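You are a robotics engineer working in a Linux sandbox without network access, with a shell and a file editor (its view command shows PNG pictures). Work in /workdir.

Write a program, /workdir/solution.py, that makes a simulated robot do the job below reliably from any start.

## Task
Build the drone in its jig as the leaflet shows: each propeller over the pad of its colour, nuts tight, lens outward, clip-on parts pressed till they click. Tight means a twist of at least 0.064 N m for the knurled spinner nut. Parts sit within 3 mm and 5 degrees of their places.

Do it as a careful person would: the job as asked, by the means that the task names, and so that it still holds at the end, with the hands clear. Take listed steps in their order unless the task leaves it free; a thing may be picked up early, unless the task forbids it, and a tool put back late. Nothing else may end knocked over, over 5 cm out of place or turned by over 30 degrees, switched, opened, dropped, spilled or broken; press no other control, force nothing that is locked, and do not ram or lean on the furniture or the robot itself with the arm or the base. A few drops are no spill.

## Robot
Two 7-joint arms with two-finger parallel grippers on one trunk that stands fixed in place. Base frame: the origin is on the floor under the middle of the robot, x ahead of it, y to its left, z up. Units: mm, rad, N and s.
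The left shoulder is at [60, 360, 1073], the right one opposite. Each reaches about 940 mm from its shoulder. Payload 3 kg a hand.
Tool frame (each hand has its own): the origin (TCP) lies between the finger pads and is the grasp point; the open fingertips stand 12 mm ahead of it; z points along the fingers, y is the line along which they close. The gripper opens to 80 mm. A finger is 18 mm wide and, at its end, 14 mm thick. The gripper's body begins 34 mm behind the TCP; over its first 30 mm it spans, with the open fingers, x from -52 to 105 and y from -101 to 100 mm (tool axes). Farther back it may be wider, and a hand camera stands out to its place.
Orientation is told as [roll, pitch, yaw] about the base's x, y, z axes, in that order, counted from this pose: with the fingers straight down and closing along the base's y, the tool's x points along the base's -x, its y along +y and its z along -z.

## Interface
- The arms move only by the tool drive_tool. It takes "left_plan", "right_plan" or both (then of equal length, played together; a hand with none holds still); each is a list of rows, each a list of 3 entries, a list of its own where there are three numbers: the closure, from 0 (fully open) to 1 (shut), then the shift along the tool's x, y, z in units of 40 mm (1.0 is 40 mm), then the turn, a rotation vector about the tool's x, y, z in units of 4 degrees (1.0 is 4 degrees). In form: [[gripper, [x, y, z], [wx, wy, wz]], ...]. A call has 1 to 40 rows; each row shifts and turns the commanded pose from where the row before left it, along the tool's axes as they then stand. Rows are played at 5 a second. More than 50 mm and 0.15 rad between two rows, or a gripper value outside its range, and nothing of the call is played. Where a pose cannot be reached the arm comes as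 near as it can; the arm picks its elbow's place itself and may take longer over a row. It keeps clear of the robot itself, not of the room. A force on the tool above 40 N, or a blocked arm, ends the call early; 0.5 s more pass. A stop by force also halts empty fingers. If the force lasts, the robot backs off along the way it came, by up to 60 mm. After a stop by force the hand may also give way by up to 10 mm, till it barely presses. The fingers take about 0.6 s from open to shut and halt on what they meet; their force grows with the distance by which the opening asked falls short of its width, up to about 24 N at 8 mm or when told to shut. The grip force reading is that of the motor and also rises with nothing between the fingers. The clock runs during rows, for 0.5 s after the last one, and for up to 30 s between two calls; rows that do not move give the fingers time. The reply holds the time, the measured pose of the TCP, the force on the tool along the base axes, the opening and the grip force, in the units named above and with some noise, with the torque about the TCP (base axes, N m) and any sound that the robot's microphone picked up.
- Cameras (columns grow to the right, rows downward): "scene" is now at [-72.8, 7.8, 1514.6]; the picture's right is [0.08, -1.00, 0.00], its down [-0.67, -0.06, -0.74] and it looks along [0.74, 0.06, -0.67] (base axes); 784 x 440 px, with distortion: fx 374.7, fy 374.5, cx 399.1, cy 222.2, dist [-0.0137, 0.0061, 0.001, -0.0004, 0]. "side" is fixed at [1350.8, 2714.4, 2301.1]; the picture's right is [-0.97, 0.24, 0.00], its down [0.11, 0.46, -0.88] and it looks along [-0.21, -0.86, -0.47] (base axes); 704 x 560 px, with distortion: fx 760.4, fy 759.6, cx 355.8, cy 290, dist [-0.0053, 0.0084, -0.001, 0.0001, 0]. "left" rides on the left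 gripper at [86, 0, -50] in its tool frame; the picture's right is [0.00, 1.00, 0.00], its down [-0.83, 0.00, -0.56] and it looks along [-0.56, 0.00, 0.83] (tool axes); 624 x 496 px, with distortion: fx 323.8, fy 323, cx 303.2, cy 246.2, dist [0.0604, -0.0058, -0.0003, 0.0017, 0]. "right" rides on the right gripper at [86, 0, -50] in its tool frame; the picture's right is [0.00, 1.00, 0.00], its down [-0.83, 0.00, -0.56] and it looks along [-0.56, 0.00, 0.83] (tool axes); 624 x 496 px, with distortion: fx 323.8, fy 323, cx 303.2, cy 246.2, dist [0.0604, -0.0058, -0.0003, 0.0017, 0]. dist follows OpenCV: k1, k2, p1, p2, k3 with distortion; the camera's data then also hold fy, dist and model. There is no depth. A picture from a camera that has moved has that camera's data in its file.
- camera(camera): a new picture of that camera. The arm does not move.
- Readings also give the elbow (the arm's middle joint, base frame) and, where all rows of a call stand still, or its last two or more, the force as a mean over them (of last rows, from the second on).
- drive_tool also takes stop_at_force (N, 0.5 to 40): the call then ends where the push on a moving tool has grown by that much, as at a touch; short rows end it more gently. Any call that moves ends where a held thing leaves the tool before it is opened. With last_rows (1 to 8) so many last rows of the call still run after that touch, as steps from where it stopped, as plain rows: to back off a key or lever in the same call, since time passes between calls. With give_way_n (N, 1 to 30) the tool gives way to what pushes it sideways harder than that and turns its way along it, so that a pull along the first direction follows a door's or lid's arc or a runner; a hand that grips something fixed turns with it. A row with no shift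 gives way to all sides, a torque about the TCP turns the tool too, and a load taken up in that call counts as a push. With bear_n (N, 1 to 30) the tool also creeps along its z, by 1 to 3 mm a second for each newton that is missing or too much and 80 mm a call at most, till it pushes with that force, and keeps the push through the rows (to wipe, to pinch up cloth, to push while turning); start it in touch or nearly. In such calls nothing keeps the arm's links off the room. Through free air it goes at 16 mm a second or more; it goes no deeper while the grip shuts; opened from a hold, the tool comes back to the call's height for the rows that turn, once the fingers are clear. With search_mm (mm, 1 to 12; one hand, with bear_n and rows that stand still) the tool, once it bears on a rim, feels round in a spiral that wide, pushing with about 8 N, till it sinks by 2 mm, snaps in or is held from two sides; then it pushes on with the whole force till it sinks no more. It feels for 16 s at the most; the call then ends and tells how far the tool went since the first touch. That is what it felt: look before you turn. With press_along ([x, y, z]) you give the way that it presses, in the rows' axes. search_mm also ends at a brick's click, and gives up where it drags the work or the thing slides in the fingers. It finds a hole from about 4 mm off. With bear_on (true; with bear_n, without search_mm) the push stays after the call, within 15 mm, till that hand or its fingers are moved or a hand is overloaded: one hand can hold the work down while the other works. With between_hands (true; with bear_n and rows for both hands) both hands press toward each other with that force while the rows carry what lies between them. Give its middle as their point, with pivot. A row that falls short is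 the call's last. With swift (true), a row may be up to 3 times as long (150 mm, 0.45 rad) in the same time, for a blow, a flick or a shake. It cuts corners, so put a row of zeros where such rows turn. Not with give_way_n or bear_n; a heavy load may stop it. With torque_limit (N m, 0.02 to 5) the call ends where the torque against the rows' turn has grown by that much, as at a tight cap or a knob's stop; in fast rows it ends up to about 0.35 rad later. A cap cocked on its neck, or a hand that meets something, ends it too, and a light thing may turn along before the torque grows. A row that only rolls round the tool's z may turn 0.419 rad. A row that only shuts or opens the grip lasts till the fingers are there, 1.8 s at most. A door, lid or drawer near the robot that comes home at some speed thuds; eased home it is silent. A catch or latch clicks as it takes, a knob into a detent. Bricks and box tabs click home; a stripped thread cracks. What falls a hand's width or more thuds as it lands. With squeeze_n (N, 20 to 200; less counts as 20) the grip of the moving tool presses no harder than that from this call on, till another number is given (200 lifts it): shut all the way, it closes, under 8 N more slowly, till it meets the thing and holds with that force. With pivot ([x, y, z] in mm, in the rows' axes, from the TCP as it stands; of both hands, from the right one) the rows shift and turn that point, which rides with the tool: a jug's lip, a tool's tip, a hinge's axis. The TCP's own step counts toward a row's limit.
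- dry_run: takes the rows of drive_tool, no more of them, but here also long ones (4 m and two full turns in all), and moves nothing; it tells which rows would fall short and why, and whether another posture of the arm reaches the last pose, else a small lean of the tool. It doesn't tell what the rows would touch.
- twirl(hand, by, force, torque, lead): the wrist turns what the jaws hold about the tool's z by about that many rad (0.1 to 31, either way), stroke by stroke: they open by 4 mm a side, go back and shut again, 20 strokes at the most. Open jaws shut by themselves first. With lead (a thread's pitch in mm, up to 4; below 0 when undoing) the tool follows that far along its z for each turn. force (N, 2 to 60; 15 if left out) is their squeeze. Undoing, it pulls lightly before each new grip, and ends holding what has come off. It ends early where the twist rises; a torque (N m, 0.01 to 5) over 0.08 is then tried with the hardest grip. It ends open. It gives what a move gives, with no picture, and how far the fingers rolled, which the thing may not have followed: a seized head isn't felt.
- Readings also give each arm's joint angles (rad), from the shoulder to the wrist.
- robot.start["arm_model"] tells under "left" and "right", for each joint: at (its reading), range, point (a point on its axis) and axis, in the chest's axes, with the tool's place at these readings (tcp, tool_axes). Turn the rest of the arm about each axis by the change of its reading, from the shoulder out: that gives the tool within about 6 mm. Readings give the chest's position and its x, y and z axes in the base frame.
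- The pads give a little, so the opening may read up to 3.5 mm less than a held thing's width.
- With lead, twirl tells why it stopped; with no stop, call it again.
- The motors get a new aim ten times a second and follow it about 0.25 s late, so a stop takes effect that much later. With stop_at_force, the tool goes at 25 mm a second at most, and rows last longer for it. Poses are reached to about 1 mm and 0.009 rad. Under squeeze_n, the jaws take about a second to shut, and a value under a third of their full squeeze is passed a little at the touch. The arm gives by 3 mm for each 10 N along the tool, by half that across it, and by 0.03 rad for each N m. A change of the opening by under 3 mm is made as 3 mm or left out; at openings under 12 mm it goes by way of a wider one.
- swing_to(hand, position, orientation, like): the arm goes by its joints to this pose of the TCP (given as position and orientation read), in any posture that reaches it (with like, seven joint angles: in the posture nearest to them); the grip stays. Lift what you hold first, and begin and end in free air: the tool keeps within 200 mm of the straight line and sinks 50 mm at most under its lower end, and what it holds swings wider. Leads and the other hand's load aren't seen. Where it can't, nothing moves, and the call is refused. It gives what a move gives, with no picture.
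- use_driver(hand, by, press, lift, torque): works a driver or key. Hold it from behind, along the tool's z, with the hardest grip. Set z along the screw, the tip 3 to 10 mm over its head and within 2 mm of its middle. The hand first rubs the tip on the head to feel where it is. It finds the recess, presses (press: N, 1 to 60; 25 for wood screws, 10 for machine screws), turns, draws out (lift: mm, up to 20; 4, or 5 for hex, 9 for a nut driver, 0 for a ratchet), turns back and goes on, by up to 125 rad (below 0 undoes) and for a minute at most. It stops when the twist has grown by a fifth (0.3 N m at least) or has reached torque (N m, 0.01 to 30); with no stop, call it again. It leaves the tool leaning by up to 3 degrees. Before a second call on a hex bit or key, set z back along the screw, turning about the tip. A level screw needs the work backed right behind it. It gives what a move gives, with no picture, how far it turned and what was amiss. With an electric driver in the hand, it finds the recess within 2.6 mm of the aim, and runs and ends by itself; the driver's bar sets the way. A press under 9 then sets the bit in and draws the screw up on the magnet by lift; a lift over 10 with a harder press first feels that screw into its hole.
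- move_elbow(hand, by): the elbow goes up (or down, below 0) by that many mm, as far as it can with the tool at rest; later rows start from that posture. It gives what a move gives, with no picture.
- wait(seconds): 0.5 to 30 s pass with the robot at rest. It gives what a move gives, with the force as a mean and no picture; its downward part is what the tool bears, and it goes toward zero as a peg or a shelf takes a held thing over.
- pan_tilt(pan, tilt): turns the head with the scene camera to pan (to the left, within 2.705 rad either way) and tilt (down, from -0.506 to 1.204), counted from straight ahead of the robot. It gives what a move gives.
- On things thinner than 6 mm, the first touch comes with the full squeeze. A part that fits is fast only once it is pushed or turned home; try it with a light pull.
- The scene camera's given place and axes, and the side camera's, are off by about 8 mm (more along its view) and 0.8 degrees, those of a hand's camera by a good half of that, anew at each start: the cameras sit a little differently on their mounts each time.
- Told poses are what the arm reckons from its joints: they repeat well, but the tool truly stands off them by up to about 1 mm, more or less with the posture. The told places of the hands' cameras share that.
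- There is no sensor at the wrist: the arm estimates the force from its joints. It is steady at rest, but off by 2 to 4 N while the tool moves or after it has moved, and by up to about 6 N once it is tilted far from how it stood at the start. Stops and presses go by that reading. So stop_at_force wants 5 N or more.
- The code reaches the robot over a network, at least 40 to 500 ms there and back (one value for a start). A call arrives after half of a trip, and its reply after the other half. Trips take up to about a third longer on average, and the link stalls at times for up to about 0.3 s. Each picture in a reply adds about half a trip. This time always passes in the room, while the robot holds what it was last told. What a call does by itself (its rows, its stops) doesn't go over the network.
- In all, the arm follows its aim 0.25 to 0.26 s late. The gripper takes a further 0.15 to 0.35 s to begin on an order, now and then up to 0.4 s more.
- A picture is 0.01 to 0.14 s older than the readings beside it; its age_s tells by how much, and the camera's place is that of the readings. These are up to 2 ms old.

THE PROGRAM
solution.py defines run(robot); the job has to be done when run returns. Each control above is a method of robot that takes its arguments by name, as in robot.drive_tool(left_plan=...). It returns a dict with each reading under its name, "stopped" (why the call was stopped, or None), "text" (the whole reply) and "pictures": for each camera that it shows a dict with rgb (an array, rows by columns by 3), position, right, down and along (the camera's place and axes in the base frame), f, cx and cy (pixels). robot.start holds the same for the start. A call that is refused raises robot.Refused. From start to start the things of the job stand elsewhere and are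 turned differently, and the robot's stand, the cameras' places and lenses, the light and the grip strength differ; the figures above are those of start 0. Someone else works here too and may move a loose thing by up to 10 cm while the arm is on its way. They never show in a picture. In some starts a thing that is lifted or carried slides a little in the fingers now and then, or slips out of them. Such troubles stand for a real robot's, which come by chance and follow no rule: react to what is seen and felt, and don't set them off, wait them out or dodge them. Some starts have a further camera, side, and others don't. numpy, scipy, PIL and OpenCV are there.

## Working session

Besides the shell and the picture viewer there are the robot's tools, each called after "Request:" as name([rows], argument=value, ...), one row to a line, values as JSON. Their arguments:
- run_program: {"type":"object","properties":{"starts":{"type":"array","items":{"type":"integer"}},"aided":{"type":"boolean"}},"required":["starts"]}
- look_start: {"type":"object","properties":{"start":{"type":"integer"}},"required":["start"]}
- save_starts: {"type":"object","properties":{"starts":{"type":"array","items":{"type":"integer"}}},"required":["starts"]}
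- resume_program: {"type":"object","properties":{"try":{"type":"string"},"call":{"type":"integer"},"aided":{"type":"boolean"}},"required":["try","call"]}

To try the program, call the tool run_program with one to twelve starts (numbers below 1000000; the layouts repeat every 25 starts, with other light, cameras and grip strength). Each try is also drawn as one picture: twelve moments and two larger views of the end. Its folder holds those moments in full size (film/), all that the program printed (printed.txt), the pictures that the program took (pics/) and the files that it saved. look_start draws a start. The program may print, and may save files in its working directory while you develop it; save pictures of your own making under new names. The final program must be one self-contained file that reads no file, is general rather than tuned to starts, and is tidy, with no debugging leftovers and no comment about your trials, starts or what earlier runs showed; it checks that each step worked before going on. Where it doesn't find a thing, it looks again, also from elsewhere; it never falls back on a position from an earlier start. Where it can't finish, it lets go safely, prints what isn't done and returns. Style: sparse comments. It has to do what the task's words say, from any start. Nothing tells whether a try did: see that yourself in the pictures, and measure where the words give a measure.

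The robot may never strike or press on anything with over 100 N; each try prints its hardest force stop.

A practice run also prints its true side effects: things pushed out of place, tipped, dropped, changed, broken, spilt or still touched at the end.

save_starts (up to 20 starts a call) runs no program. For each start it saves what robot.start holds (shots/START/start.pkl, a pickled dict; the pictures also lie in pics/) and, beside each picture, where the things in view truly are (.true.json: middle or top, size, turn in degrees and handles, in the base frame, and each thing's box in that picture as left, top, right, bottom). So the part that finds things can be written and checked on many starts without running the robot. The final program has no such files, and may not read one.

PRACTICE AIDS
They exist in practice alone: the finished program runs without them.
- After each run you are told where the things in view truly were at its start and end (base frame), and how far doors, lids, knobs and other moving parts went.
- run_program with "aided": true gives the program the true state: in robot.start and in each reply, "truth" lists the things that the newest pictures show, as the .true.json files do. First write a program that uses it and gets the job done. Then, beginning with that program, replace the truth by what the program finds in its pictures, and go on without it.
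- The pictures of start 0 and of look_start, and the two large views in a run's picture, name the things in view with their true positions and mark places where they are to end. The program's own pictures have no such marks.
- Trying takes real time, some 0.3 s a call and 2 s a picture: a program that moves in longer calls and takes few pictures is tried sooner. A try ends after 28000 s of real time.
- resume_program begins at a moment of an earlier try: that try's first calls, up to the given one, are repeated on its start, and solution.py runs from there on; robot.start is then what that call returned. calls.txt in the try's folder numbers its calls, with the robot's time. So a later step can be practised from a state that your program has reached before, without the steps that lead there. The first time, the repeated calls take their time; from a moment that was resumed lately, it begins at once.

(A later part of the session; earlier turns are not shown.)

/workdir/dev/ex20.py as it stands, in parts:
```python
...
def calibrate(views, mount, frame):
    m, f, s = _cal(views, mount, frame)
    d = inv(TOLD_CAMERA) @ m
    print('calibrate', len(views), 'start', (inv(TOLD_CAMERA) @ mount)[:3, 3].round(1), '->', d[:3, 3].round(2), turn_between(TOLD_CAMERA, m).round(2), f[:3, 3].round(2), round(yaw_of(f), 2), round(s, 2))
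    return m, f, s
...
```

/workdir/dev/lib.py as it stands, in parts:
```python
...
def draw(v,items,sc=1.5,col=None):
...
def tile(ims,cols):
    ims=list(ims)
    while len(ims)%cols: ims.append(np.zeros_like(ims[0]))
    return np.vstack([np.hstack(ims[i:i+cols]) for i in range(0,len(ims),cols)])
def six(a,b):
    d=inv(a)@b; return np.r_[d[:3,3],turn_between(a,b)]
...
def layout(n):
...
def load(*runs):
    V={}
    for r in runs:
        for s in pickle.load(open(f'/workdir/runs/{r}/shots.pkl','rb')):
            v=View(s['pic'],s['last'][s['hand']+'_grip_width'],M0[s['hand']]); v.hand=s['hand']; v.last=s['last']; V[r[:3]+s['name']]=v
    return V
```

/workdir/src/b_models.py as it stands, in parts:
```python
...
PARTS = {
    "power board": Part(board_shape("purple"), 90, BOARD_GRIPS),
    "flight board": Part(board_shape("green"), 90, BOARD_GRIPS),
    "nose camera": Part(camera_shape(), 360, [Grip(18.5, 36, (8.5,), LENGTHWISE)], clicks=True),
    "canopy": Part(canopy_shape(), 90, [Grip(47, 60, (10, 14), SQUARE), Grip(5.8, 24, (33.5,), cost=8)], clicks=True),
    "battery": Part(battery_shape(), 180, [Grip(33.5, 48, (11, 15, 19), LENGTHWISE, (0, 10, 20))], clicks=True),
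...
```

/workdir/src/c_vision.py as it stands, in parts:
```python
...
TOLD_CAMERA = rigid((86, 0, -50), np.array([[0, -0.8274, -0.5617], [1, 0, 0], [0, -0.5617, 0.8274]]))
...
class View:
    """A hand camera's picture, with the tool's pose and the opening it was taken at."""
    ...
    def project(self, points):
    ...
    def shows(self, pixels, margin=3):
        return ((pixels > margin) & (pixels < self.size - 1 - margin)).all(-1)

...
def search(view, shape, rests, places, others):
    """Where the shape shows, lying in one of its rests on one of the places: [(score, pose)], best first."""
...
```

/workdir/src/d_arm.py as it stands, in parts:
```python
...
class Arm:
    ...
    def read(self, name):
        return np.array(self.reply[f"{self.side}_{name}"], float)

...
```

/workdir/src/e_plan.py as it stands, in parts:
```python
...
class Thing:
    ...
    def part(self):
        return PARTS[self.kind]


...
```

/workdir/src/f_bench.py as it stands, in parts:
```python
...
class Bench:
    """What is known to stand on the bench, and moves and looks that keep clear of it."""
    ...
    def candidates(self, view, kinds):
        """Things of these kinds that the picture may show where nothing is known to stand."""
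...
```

Request:
run_program(starts=[1,2,3,4])

```text
start 1: the program ran to its end; ended at 67 s after 27 calls; force stops 0; side effects: none; picture: runs/016_start1/film.png
truly, at the start (base frame, mm): motor middle [687.0, -115.0, 757.0], turned -92.0 degrees; propeller middle [601.0, 400.0, 760.0], turned -88.0 degrees; motor middle [685.0, -180.0, 757.0], turned -92.0 degrees; propeller middle [671.0, 402.0, 760.0], turned -88.0 degrees; motor middle [752.0, -117.0, 757.0], turned -92.0 degrees; propeller middle [741.0, 405.0, 760.0], turned -88.0 degrees; motor middle [750.0, -182.0, 757.0], turned -92.0 degrees; propeller middle [811.0, 407.0, 760.0], turned -88.0 degrees; power board middle [827.0, -119.0, 752.0], turned -92.0 degrees; flight board middle [825.0, -194.0, 752.0], turned -92.0 degrees; knurled spinner nut middle [605.0, 298.0, 758.0], turned -88.0 degrees; knurled spinner nut middle [675.0, 300.0, 758.0], turned -88.0 degrees; knurled spinner nut middle [745.0, 303.0, 758.0], turned -88.0 degrees; knurled spinner nut middle [815.0, 305.0, 758.0], turned -88.0 degrees; nose camera middle [684.0, -250.0, 758.0], turned -92.0 degrees; canopy middle [912.0, -124.0, 767.0], turned -92.0 degrees
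truly, at the end (base frame, mm): motor middle [687.0, -115.0, 757.0], turned -92.0 degrees; propeller middle [601.0, 400.0, 760.0], turned -88.0 degrees; motor middle [685.0, -180.0, 757.0], turned -92.0 degrees; propeller middle [671.0, 402.0, 760.0], turned -88.0 degrees; motor middle [752.0, -117.0, 757.0], turned -92.0 degrees; propeller middle [741.0, 405.0, 760.0], turned -88.0 degrees; motor middle [750.0, -182.0, 757.0], turned -92.0 degrees; propeller middle [811.0, 407.0, 760.0], turned -88.0 degrees; power board middle [827.0, -119.0, 752.0], turned -92.0 degrees; flight board middle [825.0, -194.0, 752.0], turned -92.0 degrees; knurled spinner nut middle [605.0, 298.0, 758.0], turned -88.0 degrees; knurled spinner nut middle [675.0, 300.0, 758.0], turned -88.0 degrees; knurled spinner nut middle [745.0, 303.0, 758.0], turned -88.0 degrees; knurled spinner nut middle [815.0, 305.0, 758.0], turned -88.0 degrees; nose camera middle [684.0, -250.0, 758.0], turned -92.0 degrees; canopy middle [912.0, -124.0, 767.0], turned -92.0 degrees
look 0 left 0.0 [ 536.4  203.7 1018.3] bias [ 0.75  0.43 -1.74]
look 1 right 0.0 [ 546.8 -270.9 1076.5] bias [-0.46 -1.58 -0.02]
look 2 right 14.5 [762.3  61.4 925.9] bias [-0.49 -1.02 -0.34]
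look 3 right 19.8 [753.  21. 919.] bias [-0.63 -0.92  0.01]
look 4 right 23.6 [723.7  56.  918.8] bias [-0.22 -1.01  0.32]
calibrate 3 start [ 0.1  4.6 -3.7] -> [-0.14  4.43 -3.63] [-0.18  0.15  0.07] [769.78  63.31 781.88] 0.12 0.8
look 5 left 34.8 [794.1  61.7 921.1] bias [ 0.65  0.39 -1.88]
look 6 left 38.7 [782.2  84.1 920.6] bias [ 0.75  0.07 -1.62]
look 7 left 42.4 [751.7 103.1 915.8] bias [ 1.16 -0.02 -1.71]
look 8 left 46.2 [727.   68.1 915.9] bias [ 0.97  0.4  -1.59]
calibrate 4 start [ 2.9  3.5 -4.8] -> [ 3.29  3.18 -4.37] [-0.28  0.04  0.51] [769.22  62.97 784.58] -0.1 0.81
look 9 left 50.3 [629.7 325.  892.4] bias [ 1.17  0.06 -1.41]
look 10 left 53.5 [779.3 324.7 893.4] bias [ 1.22  0.14 -1.71]
look 11 right 63.6 [ 729.7 -201.1  892.3] bias [-0.55 -1.03 -0.18]
look 12 right 66.7 [ 840.5 -201.4  900.8] bias [-0.38 -1.1  -0.23]
real 56.97921299934387 1798827903.2816794

start 2: the program ran to its end; ended at 66 s after 25 calls; force stops 0; side effects: none; picture: runs/016_start2/film.png
truly, at the start (base frame, mm): motor middle [634.0, -124.0, 757.0], turned -91.0 degrees; propeller middle [660.0, 403.0, 760.0], turned -92.0 degrees; motor middle [633.0, -189.0, 757.0], turned -91.0 degrees; propeller middle [730.0, 401.0, 760.0], turned -92.0 degrees; motor middle [699.0, -125.0, 757.0], turned -91.0 degrees; propeller middle [800.0, 399.0, 760.0], turned -92.0 degrees; motor middle [698.0, -190.0, 757.0], turned -91.0 degrees; propeller middle [870.0, 397.0, 760.0], turned -92.0 degrees; power board middle [774.0, -126.0, 752.0], turned -91.0 degrees; flight board middle [772.0, -201.0, 752.0], turned -91.0 degrees; knurled spinner nut middle [656.0, 301.0, 758.0], turned -92.0 degrees; knurled spinner nut middle [726.0, 299.0, 758.0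], turned -92.0 degrees; knurled spinner nut middle [796.0, 297.0, 758.0], turned -92.0 degrees; knurled spinner nut middle [866.0, 295.0, 758.0], turned -92.0 degrees; nose camera middle [632.0, -259.0, 758.0], turned -91.0 degrees; canopy middle [859.0, -130.0, 767.0], turned -91.0 degrees
truly, at the end (base frame, mm): motor middle [634.0, -124.0, 757.0], turned -91.0 degrees; propeller middle [660.0, 403.0, 760.0], turned -92.0 degrees; motor middle [633.0, -189.0, 757.0], turned -91.0 degrees; propeller middle [730.0, 401.0, 760.0], turned -92.0 degrees; motor middle [699.0, -125.0, 757.0], turned -91.0 degrees; propeller middle [800.0, 399.0, 760.0], turned -92.0 degrees; motor middle [698.0, -190.0, 757.0], turned -91.0 degrees; propeller middle [870.0, 397.0, 760.0], turned -92.0 degrees; power board middle [774.0, -126.0, 752.0], turned -91.0 degrees; flight board middle [772.0, -201.0, 752.0], turned -91.0 degrees; knurled spinner nut middle [656.0, 301.0, 758.0], turned -92.0 degrees; knurled spinner nut middle [726.0, 299.0, 758.0], turned -92.0 degrees; knurled spinner nut middle [796.0, 297.0, 758.0], turned -92.0 degrees; knurled spinner nut middle [866.0, 295.0, 758.0], turned -92.0 degrees; nose camera middle [632.0, -259.0, 758.0], turned -91.0 degrees; canopy middle [859.0, -130.0, 767.0], turned -91.0 degrees
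look 0 left 0.0 [ 619.4  272.9 1066.5] bias [ 0.36  0.15 -0.95]
look 1 right 0.0 [ 542.2 -268.3 1077.1] bias [ 0.17 -1.2  -0.15]
look 2 right 14.7 [762.4  59.4 932.3] bias [ 0.4  -0.59 -0.53]
look 3 right 21.7 [729.3  56.1 925.3] bias [ 0.13 -0.71  0.09]
calibrate 2 start [-0.7 -0.7  1.6] -> [-0.67  0.22  1.01] [ 0.33 -0.33 -0.48] [769.65  62.56 782.18] 0.04 0.83
look 4 left 32.8 [792.8  58.6 926. ] bias [ 0.05  0.78 -1.32]
look 5 left 36.6 [784.7  80.9 926.3] bias [ 0.25  0.47 -0.94]
look 6 left 40.5 [755.8 102.7 921.8] bias [-0.08  0.32 -1.21]
look 7 left 44.3 [727.4  70.2 922.4] bias [ 0.42  0.48 -0.98]
calibrate 4 start [-0.3 -0.6 -0.7] -> [ 0.81 -0.17 -0.83] [-0.03 -0.26  0.74] [769.67  61.15 782.99] 0.07 0.79
look 8 left 48.5 [630.8 326.6 897.5] bias [ 0.24  0.49 -1.33]
look 9 left 51.8 [780.2 326.8 896.1] bias [ 0.53  0.33 -1.04]
look 10 right 61.9 [ 727.9 -206.5  899. ] bias [ 0.24 -0.64 -0.33]
look 11 right 65.0 [ 837.8 -206.6  906.1] bias [ 0.4  -0.66 -0.51]
real 56.11606955528259 1798827902.6027892

start 3: the program ran to its end; ended at 62 s after 27 calls; force stops 0; side effects: none; picture: runs/016_start3/film.png
truly, at the start (base frame, mm): motor middle [657.0, -111.0, 757.0], turned -94.0 degrees; propeller middle [639.0, 359.0, 760.0], turned -81.0 degrees; motor middle [652.0, -176.0, 757.0], turned -94.0 degrees; propeller middle [708.0, 370.0, 760.0], turned -81.0 degrees; motor middle [722.0, -116.0, 757.0], turned -94.0 degrees; propeller middle [777.0, 381.0, 760.0], turned -81.0 degrees; motor middle [717.0, -180.0, 757.0], turned -94.0 degrees; propeller middle [846.0, 392.0, 760.0], turned -81.0 degrees; power board middle [796.0, -121.0, 752.0], turned -94.0 degrees; flight board middle [791.0, -196.0, 752.0], turned -94.0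 degrees; knurled spinner nut middle [655.0, 258.0, 758.0], turned -81.0 degrees; knurled spinner nut middle [724.0, 269.0, 758.0], turned -81.0 degrees; knurled spinner nut middle [793.0, 280.0, 758.0], turned -81.0 degrees; knurled spinner nut middle [863.0, 291.0, 758.0], turned -81.0 degrees; nose camera middle [647.0, -245.0, 758.0], turned -94.0 degrees; canopy middle [881.0, -130.0, 767.0], turned -94.0 degrees
truly, at the end (base frame, mm): motor middle [657.0, -111.0, 757.0], turned -94.0 degrees; propeller middle [639.0, 359.0, 760.0], turned -81.0 degrees; motor middle [652.0, -176.0, 757.0], turned -94.0 degrees; propeller middle [708.0, 370.0, 760.0], turned -81.0 degrees; motor middle [722.0, -116.0, 757.0], turned -94.0 degrees; propeller middle [777.0, 381.0, 760.0], turned -81.0 degrees; motor middle [717.0, -180.0, 757.0], turned -94.0 degrees; propeller middle [846.0, 392.0, 760.0], turned -81.0 degrees; power board middle [796.0, -121.0, 752.0], turned -94.0 degrees; flight board middle [791.0, -196.0, 752.0], turned -94.0 degrees; knurled spinner nut middle [655.0, 258.0, 758.0], turned -81.0 degrees; knurled spinner nut middle [724.0, 269.0, 758.0], turned -81.0 degrees; knurled spinner nut middle [793.0, 280.0, 758.0], turned -81.0 degrees; knurled spinner nut middle [863.0, 291.0, 758.0], turned -81.0 degrees; nose camera middle [647.0, -245.0, 758.0], turned -94.0 degrees; canopy middle [881.0, -130.0, 767.0], turned -94.0 degrees
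look 0 left 0.0 [ 628.8  262.1 1100.5] bias [ 0.02  0.82 -1.63]
look 1 right 0.0 [ 487.1 -254.4 1092.4] bias [ 0.84 -1.09 -0.19]
look 2 right 14.1 [759.6  55.9 935.4] bias [ 0.73 -0.94  0.04]
look 3 right 19.1 [752.5  15.2 928.8] bias [ 1.04 -0.4  -0.13]
look 4 right 22.6 [723.   50.7 929.2] bias [ 0.96 -0.47  0.07]
calibrate 3 start [-0.   0.6  2.6] -> [0.77 0.4  3.  ] [-0.27 -0.13  0.52] [769.3   62.54 782.01] 0.04 0.83
look 5 left 33.1 [789.6  62.6 919.4] bias [-0.24  0.78 -1.48]
look 6 left 36.5 [791.8  94.3 915.3] bias [-0.3   0.6  -1.21]
look 7 left 39.9 [753.2  98.1 915.4] bias [-0.2   0.34 -1.43]
look 8 left 43.4 [730.6  66.3 916.1] bias [ 0.45  0.71 -1.87]
calibrate 4 start [ 2.8  0.1 -8.2] -> [ 1.    0.15 -7.89] [-0.    0.83 -0.18] [770.03  61.19 783.4 ] 0.0 0.79
look 9 left 47.1 [635.5 321.5 890.9] bias [ 0.07  0.93 -1.66]
look 10 left 50.0 [785.4 322.1 890.4] bias [ 0.14  0.78 -1.37]
look 11 right 59.4 [ 732.9 -204.9  900.9] bias [ 0.78 -0.87 -0.05]
look 12 right 62.1 [ 841.3 -202.5  907.7] bias [ 0.83 -0.72  0.06]
real 55.58919143676758 1798827901.1665876

start 4: the program ran to its end; ended at 60 s after 27 calls; force stops 0; side effects: none; picture: runs/016_start4/film.png
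truly, at the start (base frame, mm): motor middle [598.0, -158.0, 757.0], turned -90.0 degrees; propeller middle [610.0, 333.0, 760.0], turned -87.0 degrees; motor middle [598.0, -223.0, 757.0], turned -90.0 degrees; propeller middle [680.0, 336.0, 760.0], turned -87.0 degrees; motor middle [663.0, -158.0, 757.0], turned -90.0 degrees; propeller middle [749.0, 340.0, 760.0], turned -87.0 degrees; motor middle [663.0, -223.0, 757.0], turned -90.0 degrees; propeller middle [819.0, 344.0, 760.0], turned -87.0 degrees; power board middle [738.0, -158.0, 752.0], turned -90.0 degrees; flight board middle [738.0, -233.0, 752.0], turned -90.0 degrees; knurled spinner nut middle [615.0, 231.0, 758.0], turned -87.0 degrees; knurled spinner nut middle [685.0, 235.0, 758.0], turned -87.0 degrees; knurled spinner nut middle [755.0, 238.0, 758.0], turned -87.0 degrees; knurled spinner nut middle [825.0, 242.0, 758.0], turned -87.0 degrees; nose camera middle [598.0, -293.0, 758.0], turned -90.0 degrees; canopy middle [823.0, -161.0, 767.0], turned -90.0 degrees
truly, at the end (base frame, mm): motor middle [598.0, -158.0, 757.0], turned -90.0 degrees; propeller middle [610.0, 333.0, 760.0], turned -87.0 degrees; motor middle [598.0, -223.0, 757.0], turned -90.0 degrees; propeller middle [680.0, 336.0, 760.0], turned -87.0 degrees; motor middle [663.0, -158.0, 757.0], turned -90.0 degrees; propeller middle [749.0, 340.0, 760.0], turned -87.0 degrees; motor middle [663.0, -223.0, 757.0], turned -90.0 degrees; propeller middle [819.0, 344.0, 760.0], turned -87.0 degrees; power board middle [738.0, -158.0, 752.0], turned -90.0 degrees; flight board middle [738.0, -233.0, 752.0], turned -90.0 degrees; knurled spinner nut middle [615.0, 231.0, 758.0], turned -87.0 degrees; knurled spinner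 nut middle [685.0, 235.0, 758.0], turned -87.0 degrees; knurled spinner nut middle [755.0, 238.0, 758.0], turned -87.0 degrees; knurled spinner nut middle [825.0, 242.0, 758.0], turned -87.0 degrees; nose camera middle [598.0, -293.0, 758.0], turned -90.0 degrees; canopy middle [823.0, -161.0, 767.0], turned -90.0 degrees
look 0 left 0.0 [ 647.3  168.9 1057. ] bias [-0.02 -0.91 -0.92]
look 1 right 0.0 [ 480.7 -267.8 1058.2] bias [-0.16  0.78 -0.13]
look 2 right 13.6 [759.5  62.4 935.3] bias [-0.29  0.75 -0.05]
look 3 right 18.6 [754.1  19.9 929. ] bias [-0.74  0.91 -0.41]
look 4 right 21.9 [723.1  53.7 928. ] bias [-0.27  0.58 -0.51]
calibrate 3 start [ 1.2 -0.4  5.6] -> [ 1.22 -0.77  6.18] [-0.16  0.26  0.34] [769.79  61.9  781.56] 0.09 0.81
look 5 left 32.3 [790.6  61.2 925.4] bias [-0.08 -0.65 -1.22]
look 6 left 35.6 [781.4  80.3 924.8] bias [-0.41 -0.45 -1.18]
look 7 left 38.9 [753.  100.1 921.2] bias [ 0.11 -0.47 -1.  ]
look 8 left 42.2 [729.   66.3 921.4] bias [ 0.28 -0.64 -0.81]
calibrate 4 start [ 2.8 -1.8 -1.4] -> [ 2.16 -1.9  -0.99] [-0.12  0.12 -0.27] [769.77  62.7  782.68] -0.01 0.79
look 9 left 45.8 [632.9 325.3 896.9] bias [ 0.23 -0.39 -1.04]
look 10 left 48.5 [782.2 325.  896.6] bias [ 0.05 -0.65 -1.11]
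look 11 right 57.8 [ 732.  -199.5  903. ] bias [-0.36  0.61 -0.16]
look 12 right 60.3 [ 840.  -199.3  911.1] bias [-0.33  0.37 -0.28]
real 53.855281352996826 1798827899.8452168
```

```bash
cd /workdir && export OMP_NUM_THREADS=1 && cat > dev/v4.py <<'EOF'
exec(open('dev/lib.py').read())
import re
class Rb: start={f'{s}_{k}':v for s in('left','right') for k,v in (('position',[0,0,0]),('orientation',[0,0,0]))}
ims=[]
for n in (1,2,3,4):
    d=pickle.load(open(f'runs/016_start{n}/shots.pkl','rb')); b=Bench(Rb); b.frame=d['frame']; b.leaflet=d['leaflet']; tr=layout(n)
    bias=[np.array(re.search(r'bias \[(.*)\]',l).group(1).split(),float) for l in open(f'runs/016_start{n}/printed.txt') if l.startswith('look')]
    for side in ('right','left'):
        idx=[i for i,s in enumerate(d['shots'][:-4]) if i>1 and s['side']==side]
        for mode in (0,1):
            vs=[]
            for i in idx:
                p=dict(d['shots'][i]['pic']); p['position']=np.array(p['position'])+mode*bias[i]; vs.append(View(p,d['shots'][i]['width'],d['mounts'][side]))
            m,f,s=calibrate(vs,d['mounts'][side],b.frame); print(n,side,mode,six(TOLD_CAMERA,m),f[:3,3],round(s,3))
    for s in d['shots'][-4:]:
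        v=View(s['pic'],s['width'],d['mounts'][s['side']]); t=time.time(); c=b.candidates(v,PARTS); out=[]
        for th in sorted(c,key=lambda t:-t.score):
            e=min(((np.linalg.norm((th.pose-P)[:2,3]),(th.pose-P)[2,3]) for k,P in tr if k==th.kind))
            out.append(f'{th.kind}:{th.score:.2f}'+(f'({e[0]:.1f},{e[1]:.1f})' if e[0]<10 else '(FALSE)'))
        print(n,s['side'],f'{time.time()-t:.1f}s',' '.join(out))
        if n<3: ims.append(draw(v,[(th.part.shape,th.pose,[],f'{th.kind[:6]}{th.score:.2f}') for th in c],1))
cv2.imwrite('v/a.png',tile(ims,3))
EOF
python3 dev/v4.py
```

```text
1 right 0 [-0.13  4.43 -3.64 -0.19  0.15  0.07] [769.78  63.31 781.88] 0.801
1 right 1 [-0.09  4.49 -3.68 -0.15  0.13  0.07] [769.35  62.27 781.98] 0.812
1 left 0 [ 3.32  3.17 -4.37 -0.28  0.03  0.52] [769.22  62.97 784.59] 0.807
1 left 1 [ 3.65  3.29 -4.62 -0.21 -0.07  0.61] [770.11  63.3  783.03] 0.802
1 left 3.4s nut:0.58(3.7,2.8) orange propeller:0.56(1.0,1.9) teal propeller:0.48(1.5,1.9) nut:0.46(2.5,2.3) nut:0.45(2.1,2.3) nut:0.42(1.5,2.3) teal propeller:0.36(2.2,2.0) nut:0.20(FALSE) nut:0.15(FALSE) nut:0.14(FALSE)
1 left 2.6s orange propeller:0.57(1.1,2.1) nut:0.49(1.1,2.3) teal propeller:0.47(0.6,2.0) nut:0.47(1.8,2.3) nut:0.22(FALSE) canopy:0.16(FALSE)
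1 right 2.2s puck:0.55(1.7,2.0) motor:0.52(1.0,2.1) nose camera:0.49(2.2,2.1) motor:0.48(1.6,2.1) motor:0.36(0.2,2.1) motor:0.36(1.2,2.1) nut:0.14(FALSE)
1 right 2.4s battery:0.72(2.5,1.4) puck:0.67(1.5,2.1) flight board:0.59(1.1,1.9) power board:0.57(0.2,2.1) motor:0.56(2.1,2.3) canopy:0.56(0.9,1.5) motor:0.55(1.9,2.5) motor:0.48(1.3,2.4) motor:0.47(1.7,2.1) antenna:0.43(2.8,2.3) nose camera:0.22(3.1,2.3) nut:0.14(FALSE)
2 right 0 [-0.75  0.22  1.01  0.33 -0.31 -0.52] [769.65  62.56 782.17] 0.832
2 right 1 [-0.81  0.17  1.17  0.31 -0.29 -0.54] [770.    61.93 781.92] 0.837
2 left 0 [ 0.91 -0.19 -0.82 -0.03 -0.29  0.79] [769.66  61.15 782.99] 0.787
2 left 1 [ 0.82 -0.16 -0.9   0.01 -0.24  0.78] [769.88  61.72 781.88] 0.796
2 left 2.4s orange propeller:0.51(1.3,0.5) teal propeller:0.45(1.3,0.5) nut:0.38(1.2,1.0) teal propeller:0.27(2.0,0.9) nut:0.27(3.9,0.7) nut:0.24(2.5,0.7)
2 left 2.2s orange propeller:0.53(2.3,0.5) teal propeller:0.48(1.7,0.3) teal propeller:0.48(1.5,0.1) nut:0.46(1.6,0.8) nut:0.45(1.1,0.7) nut:0.31(1.3,0.7) nut:0.19(FALSE)
2 right 1.8s puck:0.72(0.8,0.5) flight board:0.71(0.6,0.5) motor:0.63(0.7,0.7) motor:0.61(0.5,0.6) nose camera:0.61(1.0,0.5) power board:0.60(1.1,0.5) motor:0.50(0.8,0.7) motor:0.49(0.6,0.5) nut:0.27(FALSE) nut:0.16(FALSE)
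2 right 1.9s puck:0.76(0.4,0.5) canopy:0.64(1.1,0.3) motor:0.63(0.6,0.6) battery:0.62(1.1,1.0) flight board:0.62(0.3,0.6) power board:0.58(0.5,0.7) motor:0.58(0.2,0.8) antenna:0.54(0.7,0.7) nut:0.22(FALSE) canopy:0.19(FALSE) nut:0.17(FALSE) nut:0.17(FALSE) nut:0.15(FALSE) canopy:0.15(FALSE) canopy:0.14(FALSE) nut:0.14(FALSE)
3 right 0 [ 0.97  0.42  2.97 -0.27 -0.18  0.6 ] [769.3   62.53 782.06] 0.828
3 right 1 [ 0.86  0.44  2.98 -0.21 -0.19  0.55] [770.26  61.85 781.9 ] 0.822
3 left 0 [ 0.88  0.15 -7.88 -0.    0.86 -0.22] [770.04  61.2  783.41] 0.789
3 left 1 [ 0.9   0.14 -8.07  0.03  0.86 -0.21] [769.93  61.92 782.  ] 0.798
3 left 2.7s orange propeller:0.52(1.8,1.1) nut:0.48(1.4,1.2) teal propeller:0.42(1.6,0.9) nut:0.41(1.2,1.2) nut:0.37(1.1,1.4) teal propeller:0.30(1.6,1.0) nut:0.15(FALSE)
3 left 2.8s orange propeller:0.49(1.8,1.1) teal propeller:0.46(1.8,0.7) teal propeller:0.46(1.6,0.8) nut:0.44(1.3,1.2) nut:0.28(3.8,1.0) nut:0.27(4.3,1.2) nut:0.19(FALSE)
3 right 2.0s puck:0.71(1.9,0.9) flight board:0.69(1.5,0.6) power board:0.65(1.0,0.5) motor:0.63(0.2,1.0) motor:0.56(0.7,1.0) nose camera:0.55(0.6,0.9) motor:0.50(0.9,0.9) motor:0.49(0.6,1.0) nut:0.24(FALSE) nut:0.17(FALSE)
3 right 2.0s puck:0.72(1.4,1.0) canopy:0.64(1.2,0.6) flight board:0.61(0.8,0.9) power board:0.60(0.2,0.8) motor:0.59(0.2,1.1) motor:0.57(0.2,1.0) antenna:0.52(1.5,1.1) battery:0.52(1.3,0.7) nut:0.22(FALSE) canopy:0.21(FALSE) nut:0.21(FALSE) nut:0.17(FALSE) nut:0.16(FALSE) nut:0.14(FALSE)
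4 right 0 [ 1.21 -0.77  6.18 -0.16  0.26  0.34] [769.79  61.91 781.56] 0.81
4 right 1 [ 1.08 -0.8   5.86 -0.22  0.29  0.31] [769.25  62.58 781.67] 0.81
4 left 0 [ 2.13 -1.9  -0.99 -0.12  0.13 -0.29] [769.77  62.7  782.69] 0.786
4 left 1 [ 2.03 -1.88 -1.08 -0.08  0.17 -0.33] [769.83  62.17 781.67] 0.784
4 left 3.2s orange propeller:0.51(0.4,0.3) teal propeller:0.42(1.0,0.1) nut:0.40(0.5,0.5) nut:0.40(0.1,0.5) teal propeller:0.39(0.7,0.3) nut:0.36(0.8,0.3)
4 left 2.5s orange propeller:0.50(0.4,0.3) teal propeller:0.49(0.8,0.1) nut:0.34(0.8,0.4) nut:0.24(5.8,0.3)
4 right 2.7s puck:0.73(0.7,0.2) power board:0.67(0.4,0.1) nose camera:0.64(1.1,0.3) flight board:0.60(0.2,0.1) motor:0.58(0.7,0.4) motor:0.57(0.7,0.3) motor:0.49(0.4,0.3) motor:0.45(0.5,0.4) antenna:0.43(0.6,0.5) battery:0.39(1.4,0.4) nut:0.18(FALSE) canopy:0.15(3.5,0.4)
4 right 2.6s power board:0.65(0.2,0.2) flight board:0.61(0.2,0.4) battery:0.60(0.8,0.2) antenna:0.59(0.9,0.2) motor:0.31(5.7,1.2) motor:0.28(4.9,0.7) canopy:0.23(FALSE) nut:0.17(FALSE) puck:0.16(6.7,0.4) nut:0.15(FALSE) nut:0.14(FALSE)
```

View /workdir/v/a.png

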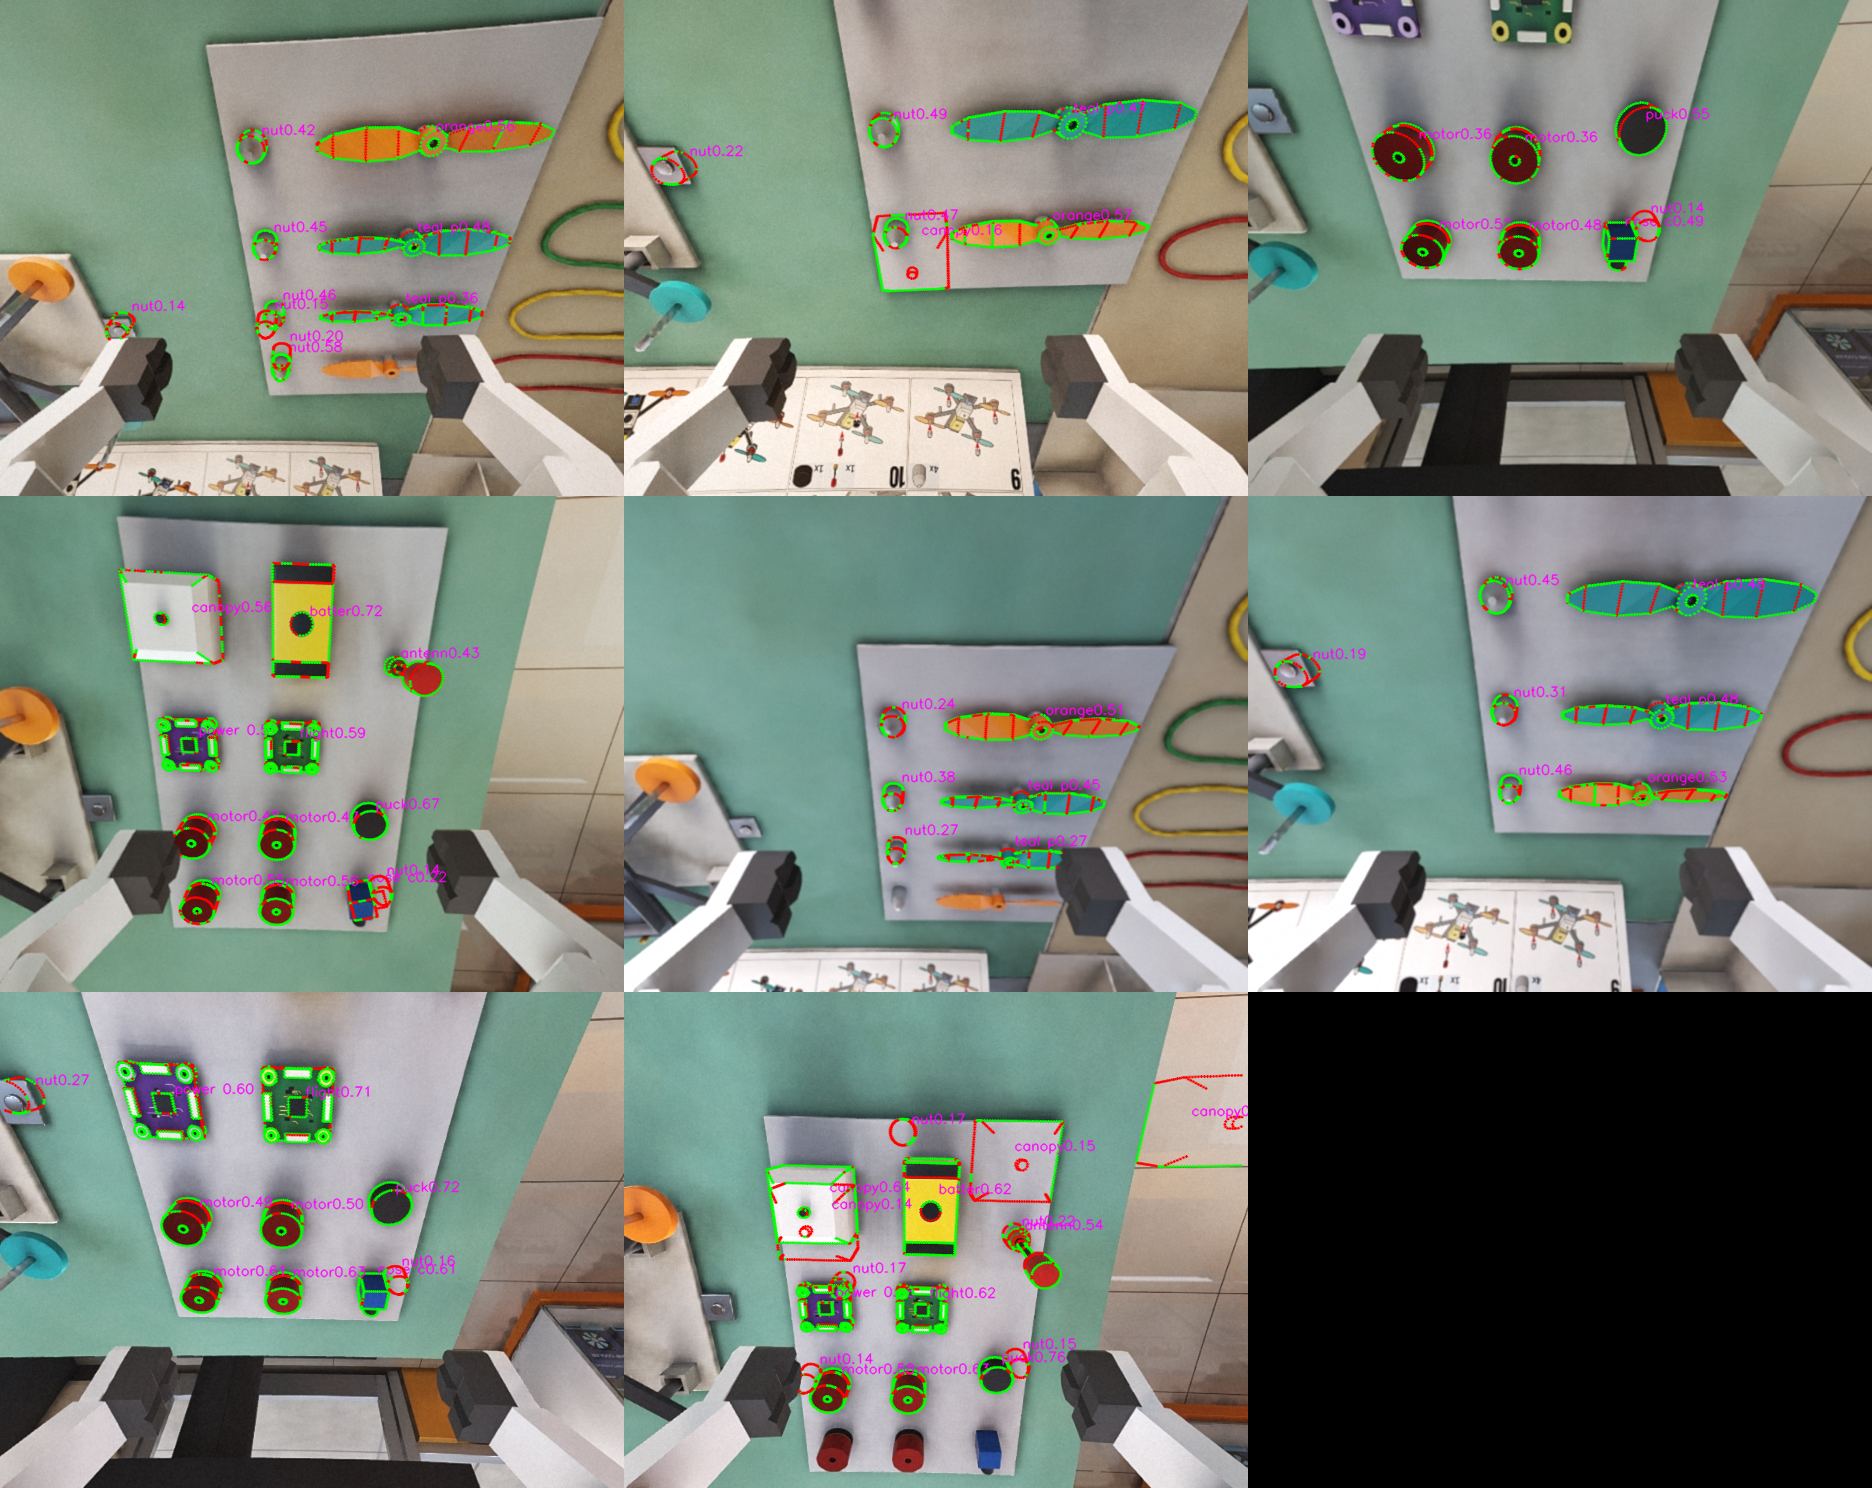

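```bash
cd /workdir && export OMP_NUM_THREADS=1 && cat > dev/v5.py <<'EOF'
exec(open('dev/lib.py').read())
ims=[]
for n in (1,2,3,4):
    d=pickle.load(open(f'runs/016_start{n}/shots.pkl','rb')); tr=layout(n)
    for s in d['shots'][-4:-2]:
        v=View(s['pic'],s['width'],d['mounts'][s['side']])
        for k,P in tr:
            if k!='nut': continue
            c=v.project(P[:3,3]+10*Z)
            if not v.shows(c,20): continue
            im=cv2.getRectSubPix(v.rgb[:,:,::-1].astype(np.uint8),(60,60),tuple(c.tolist()))
            ims.append(cv2.resize(im,None,fx=3.5,fy=3.5,interpolation=cv2.INTER_CUBIC))
cv2.imwrite('v/a.png',tile(ims,7))
EOF
python3 dev/v5.py
```

```text
(no output)
```

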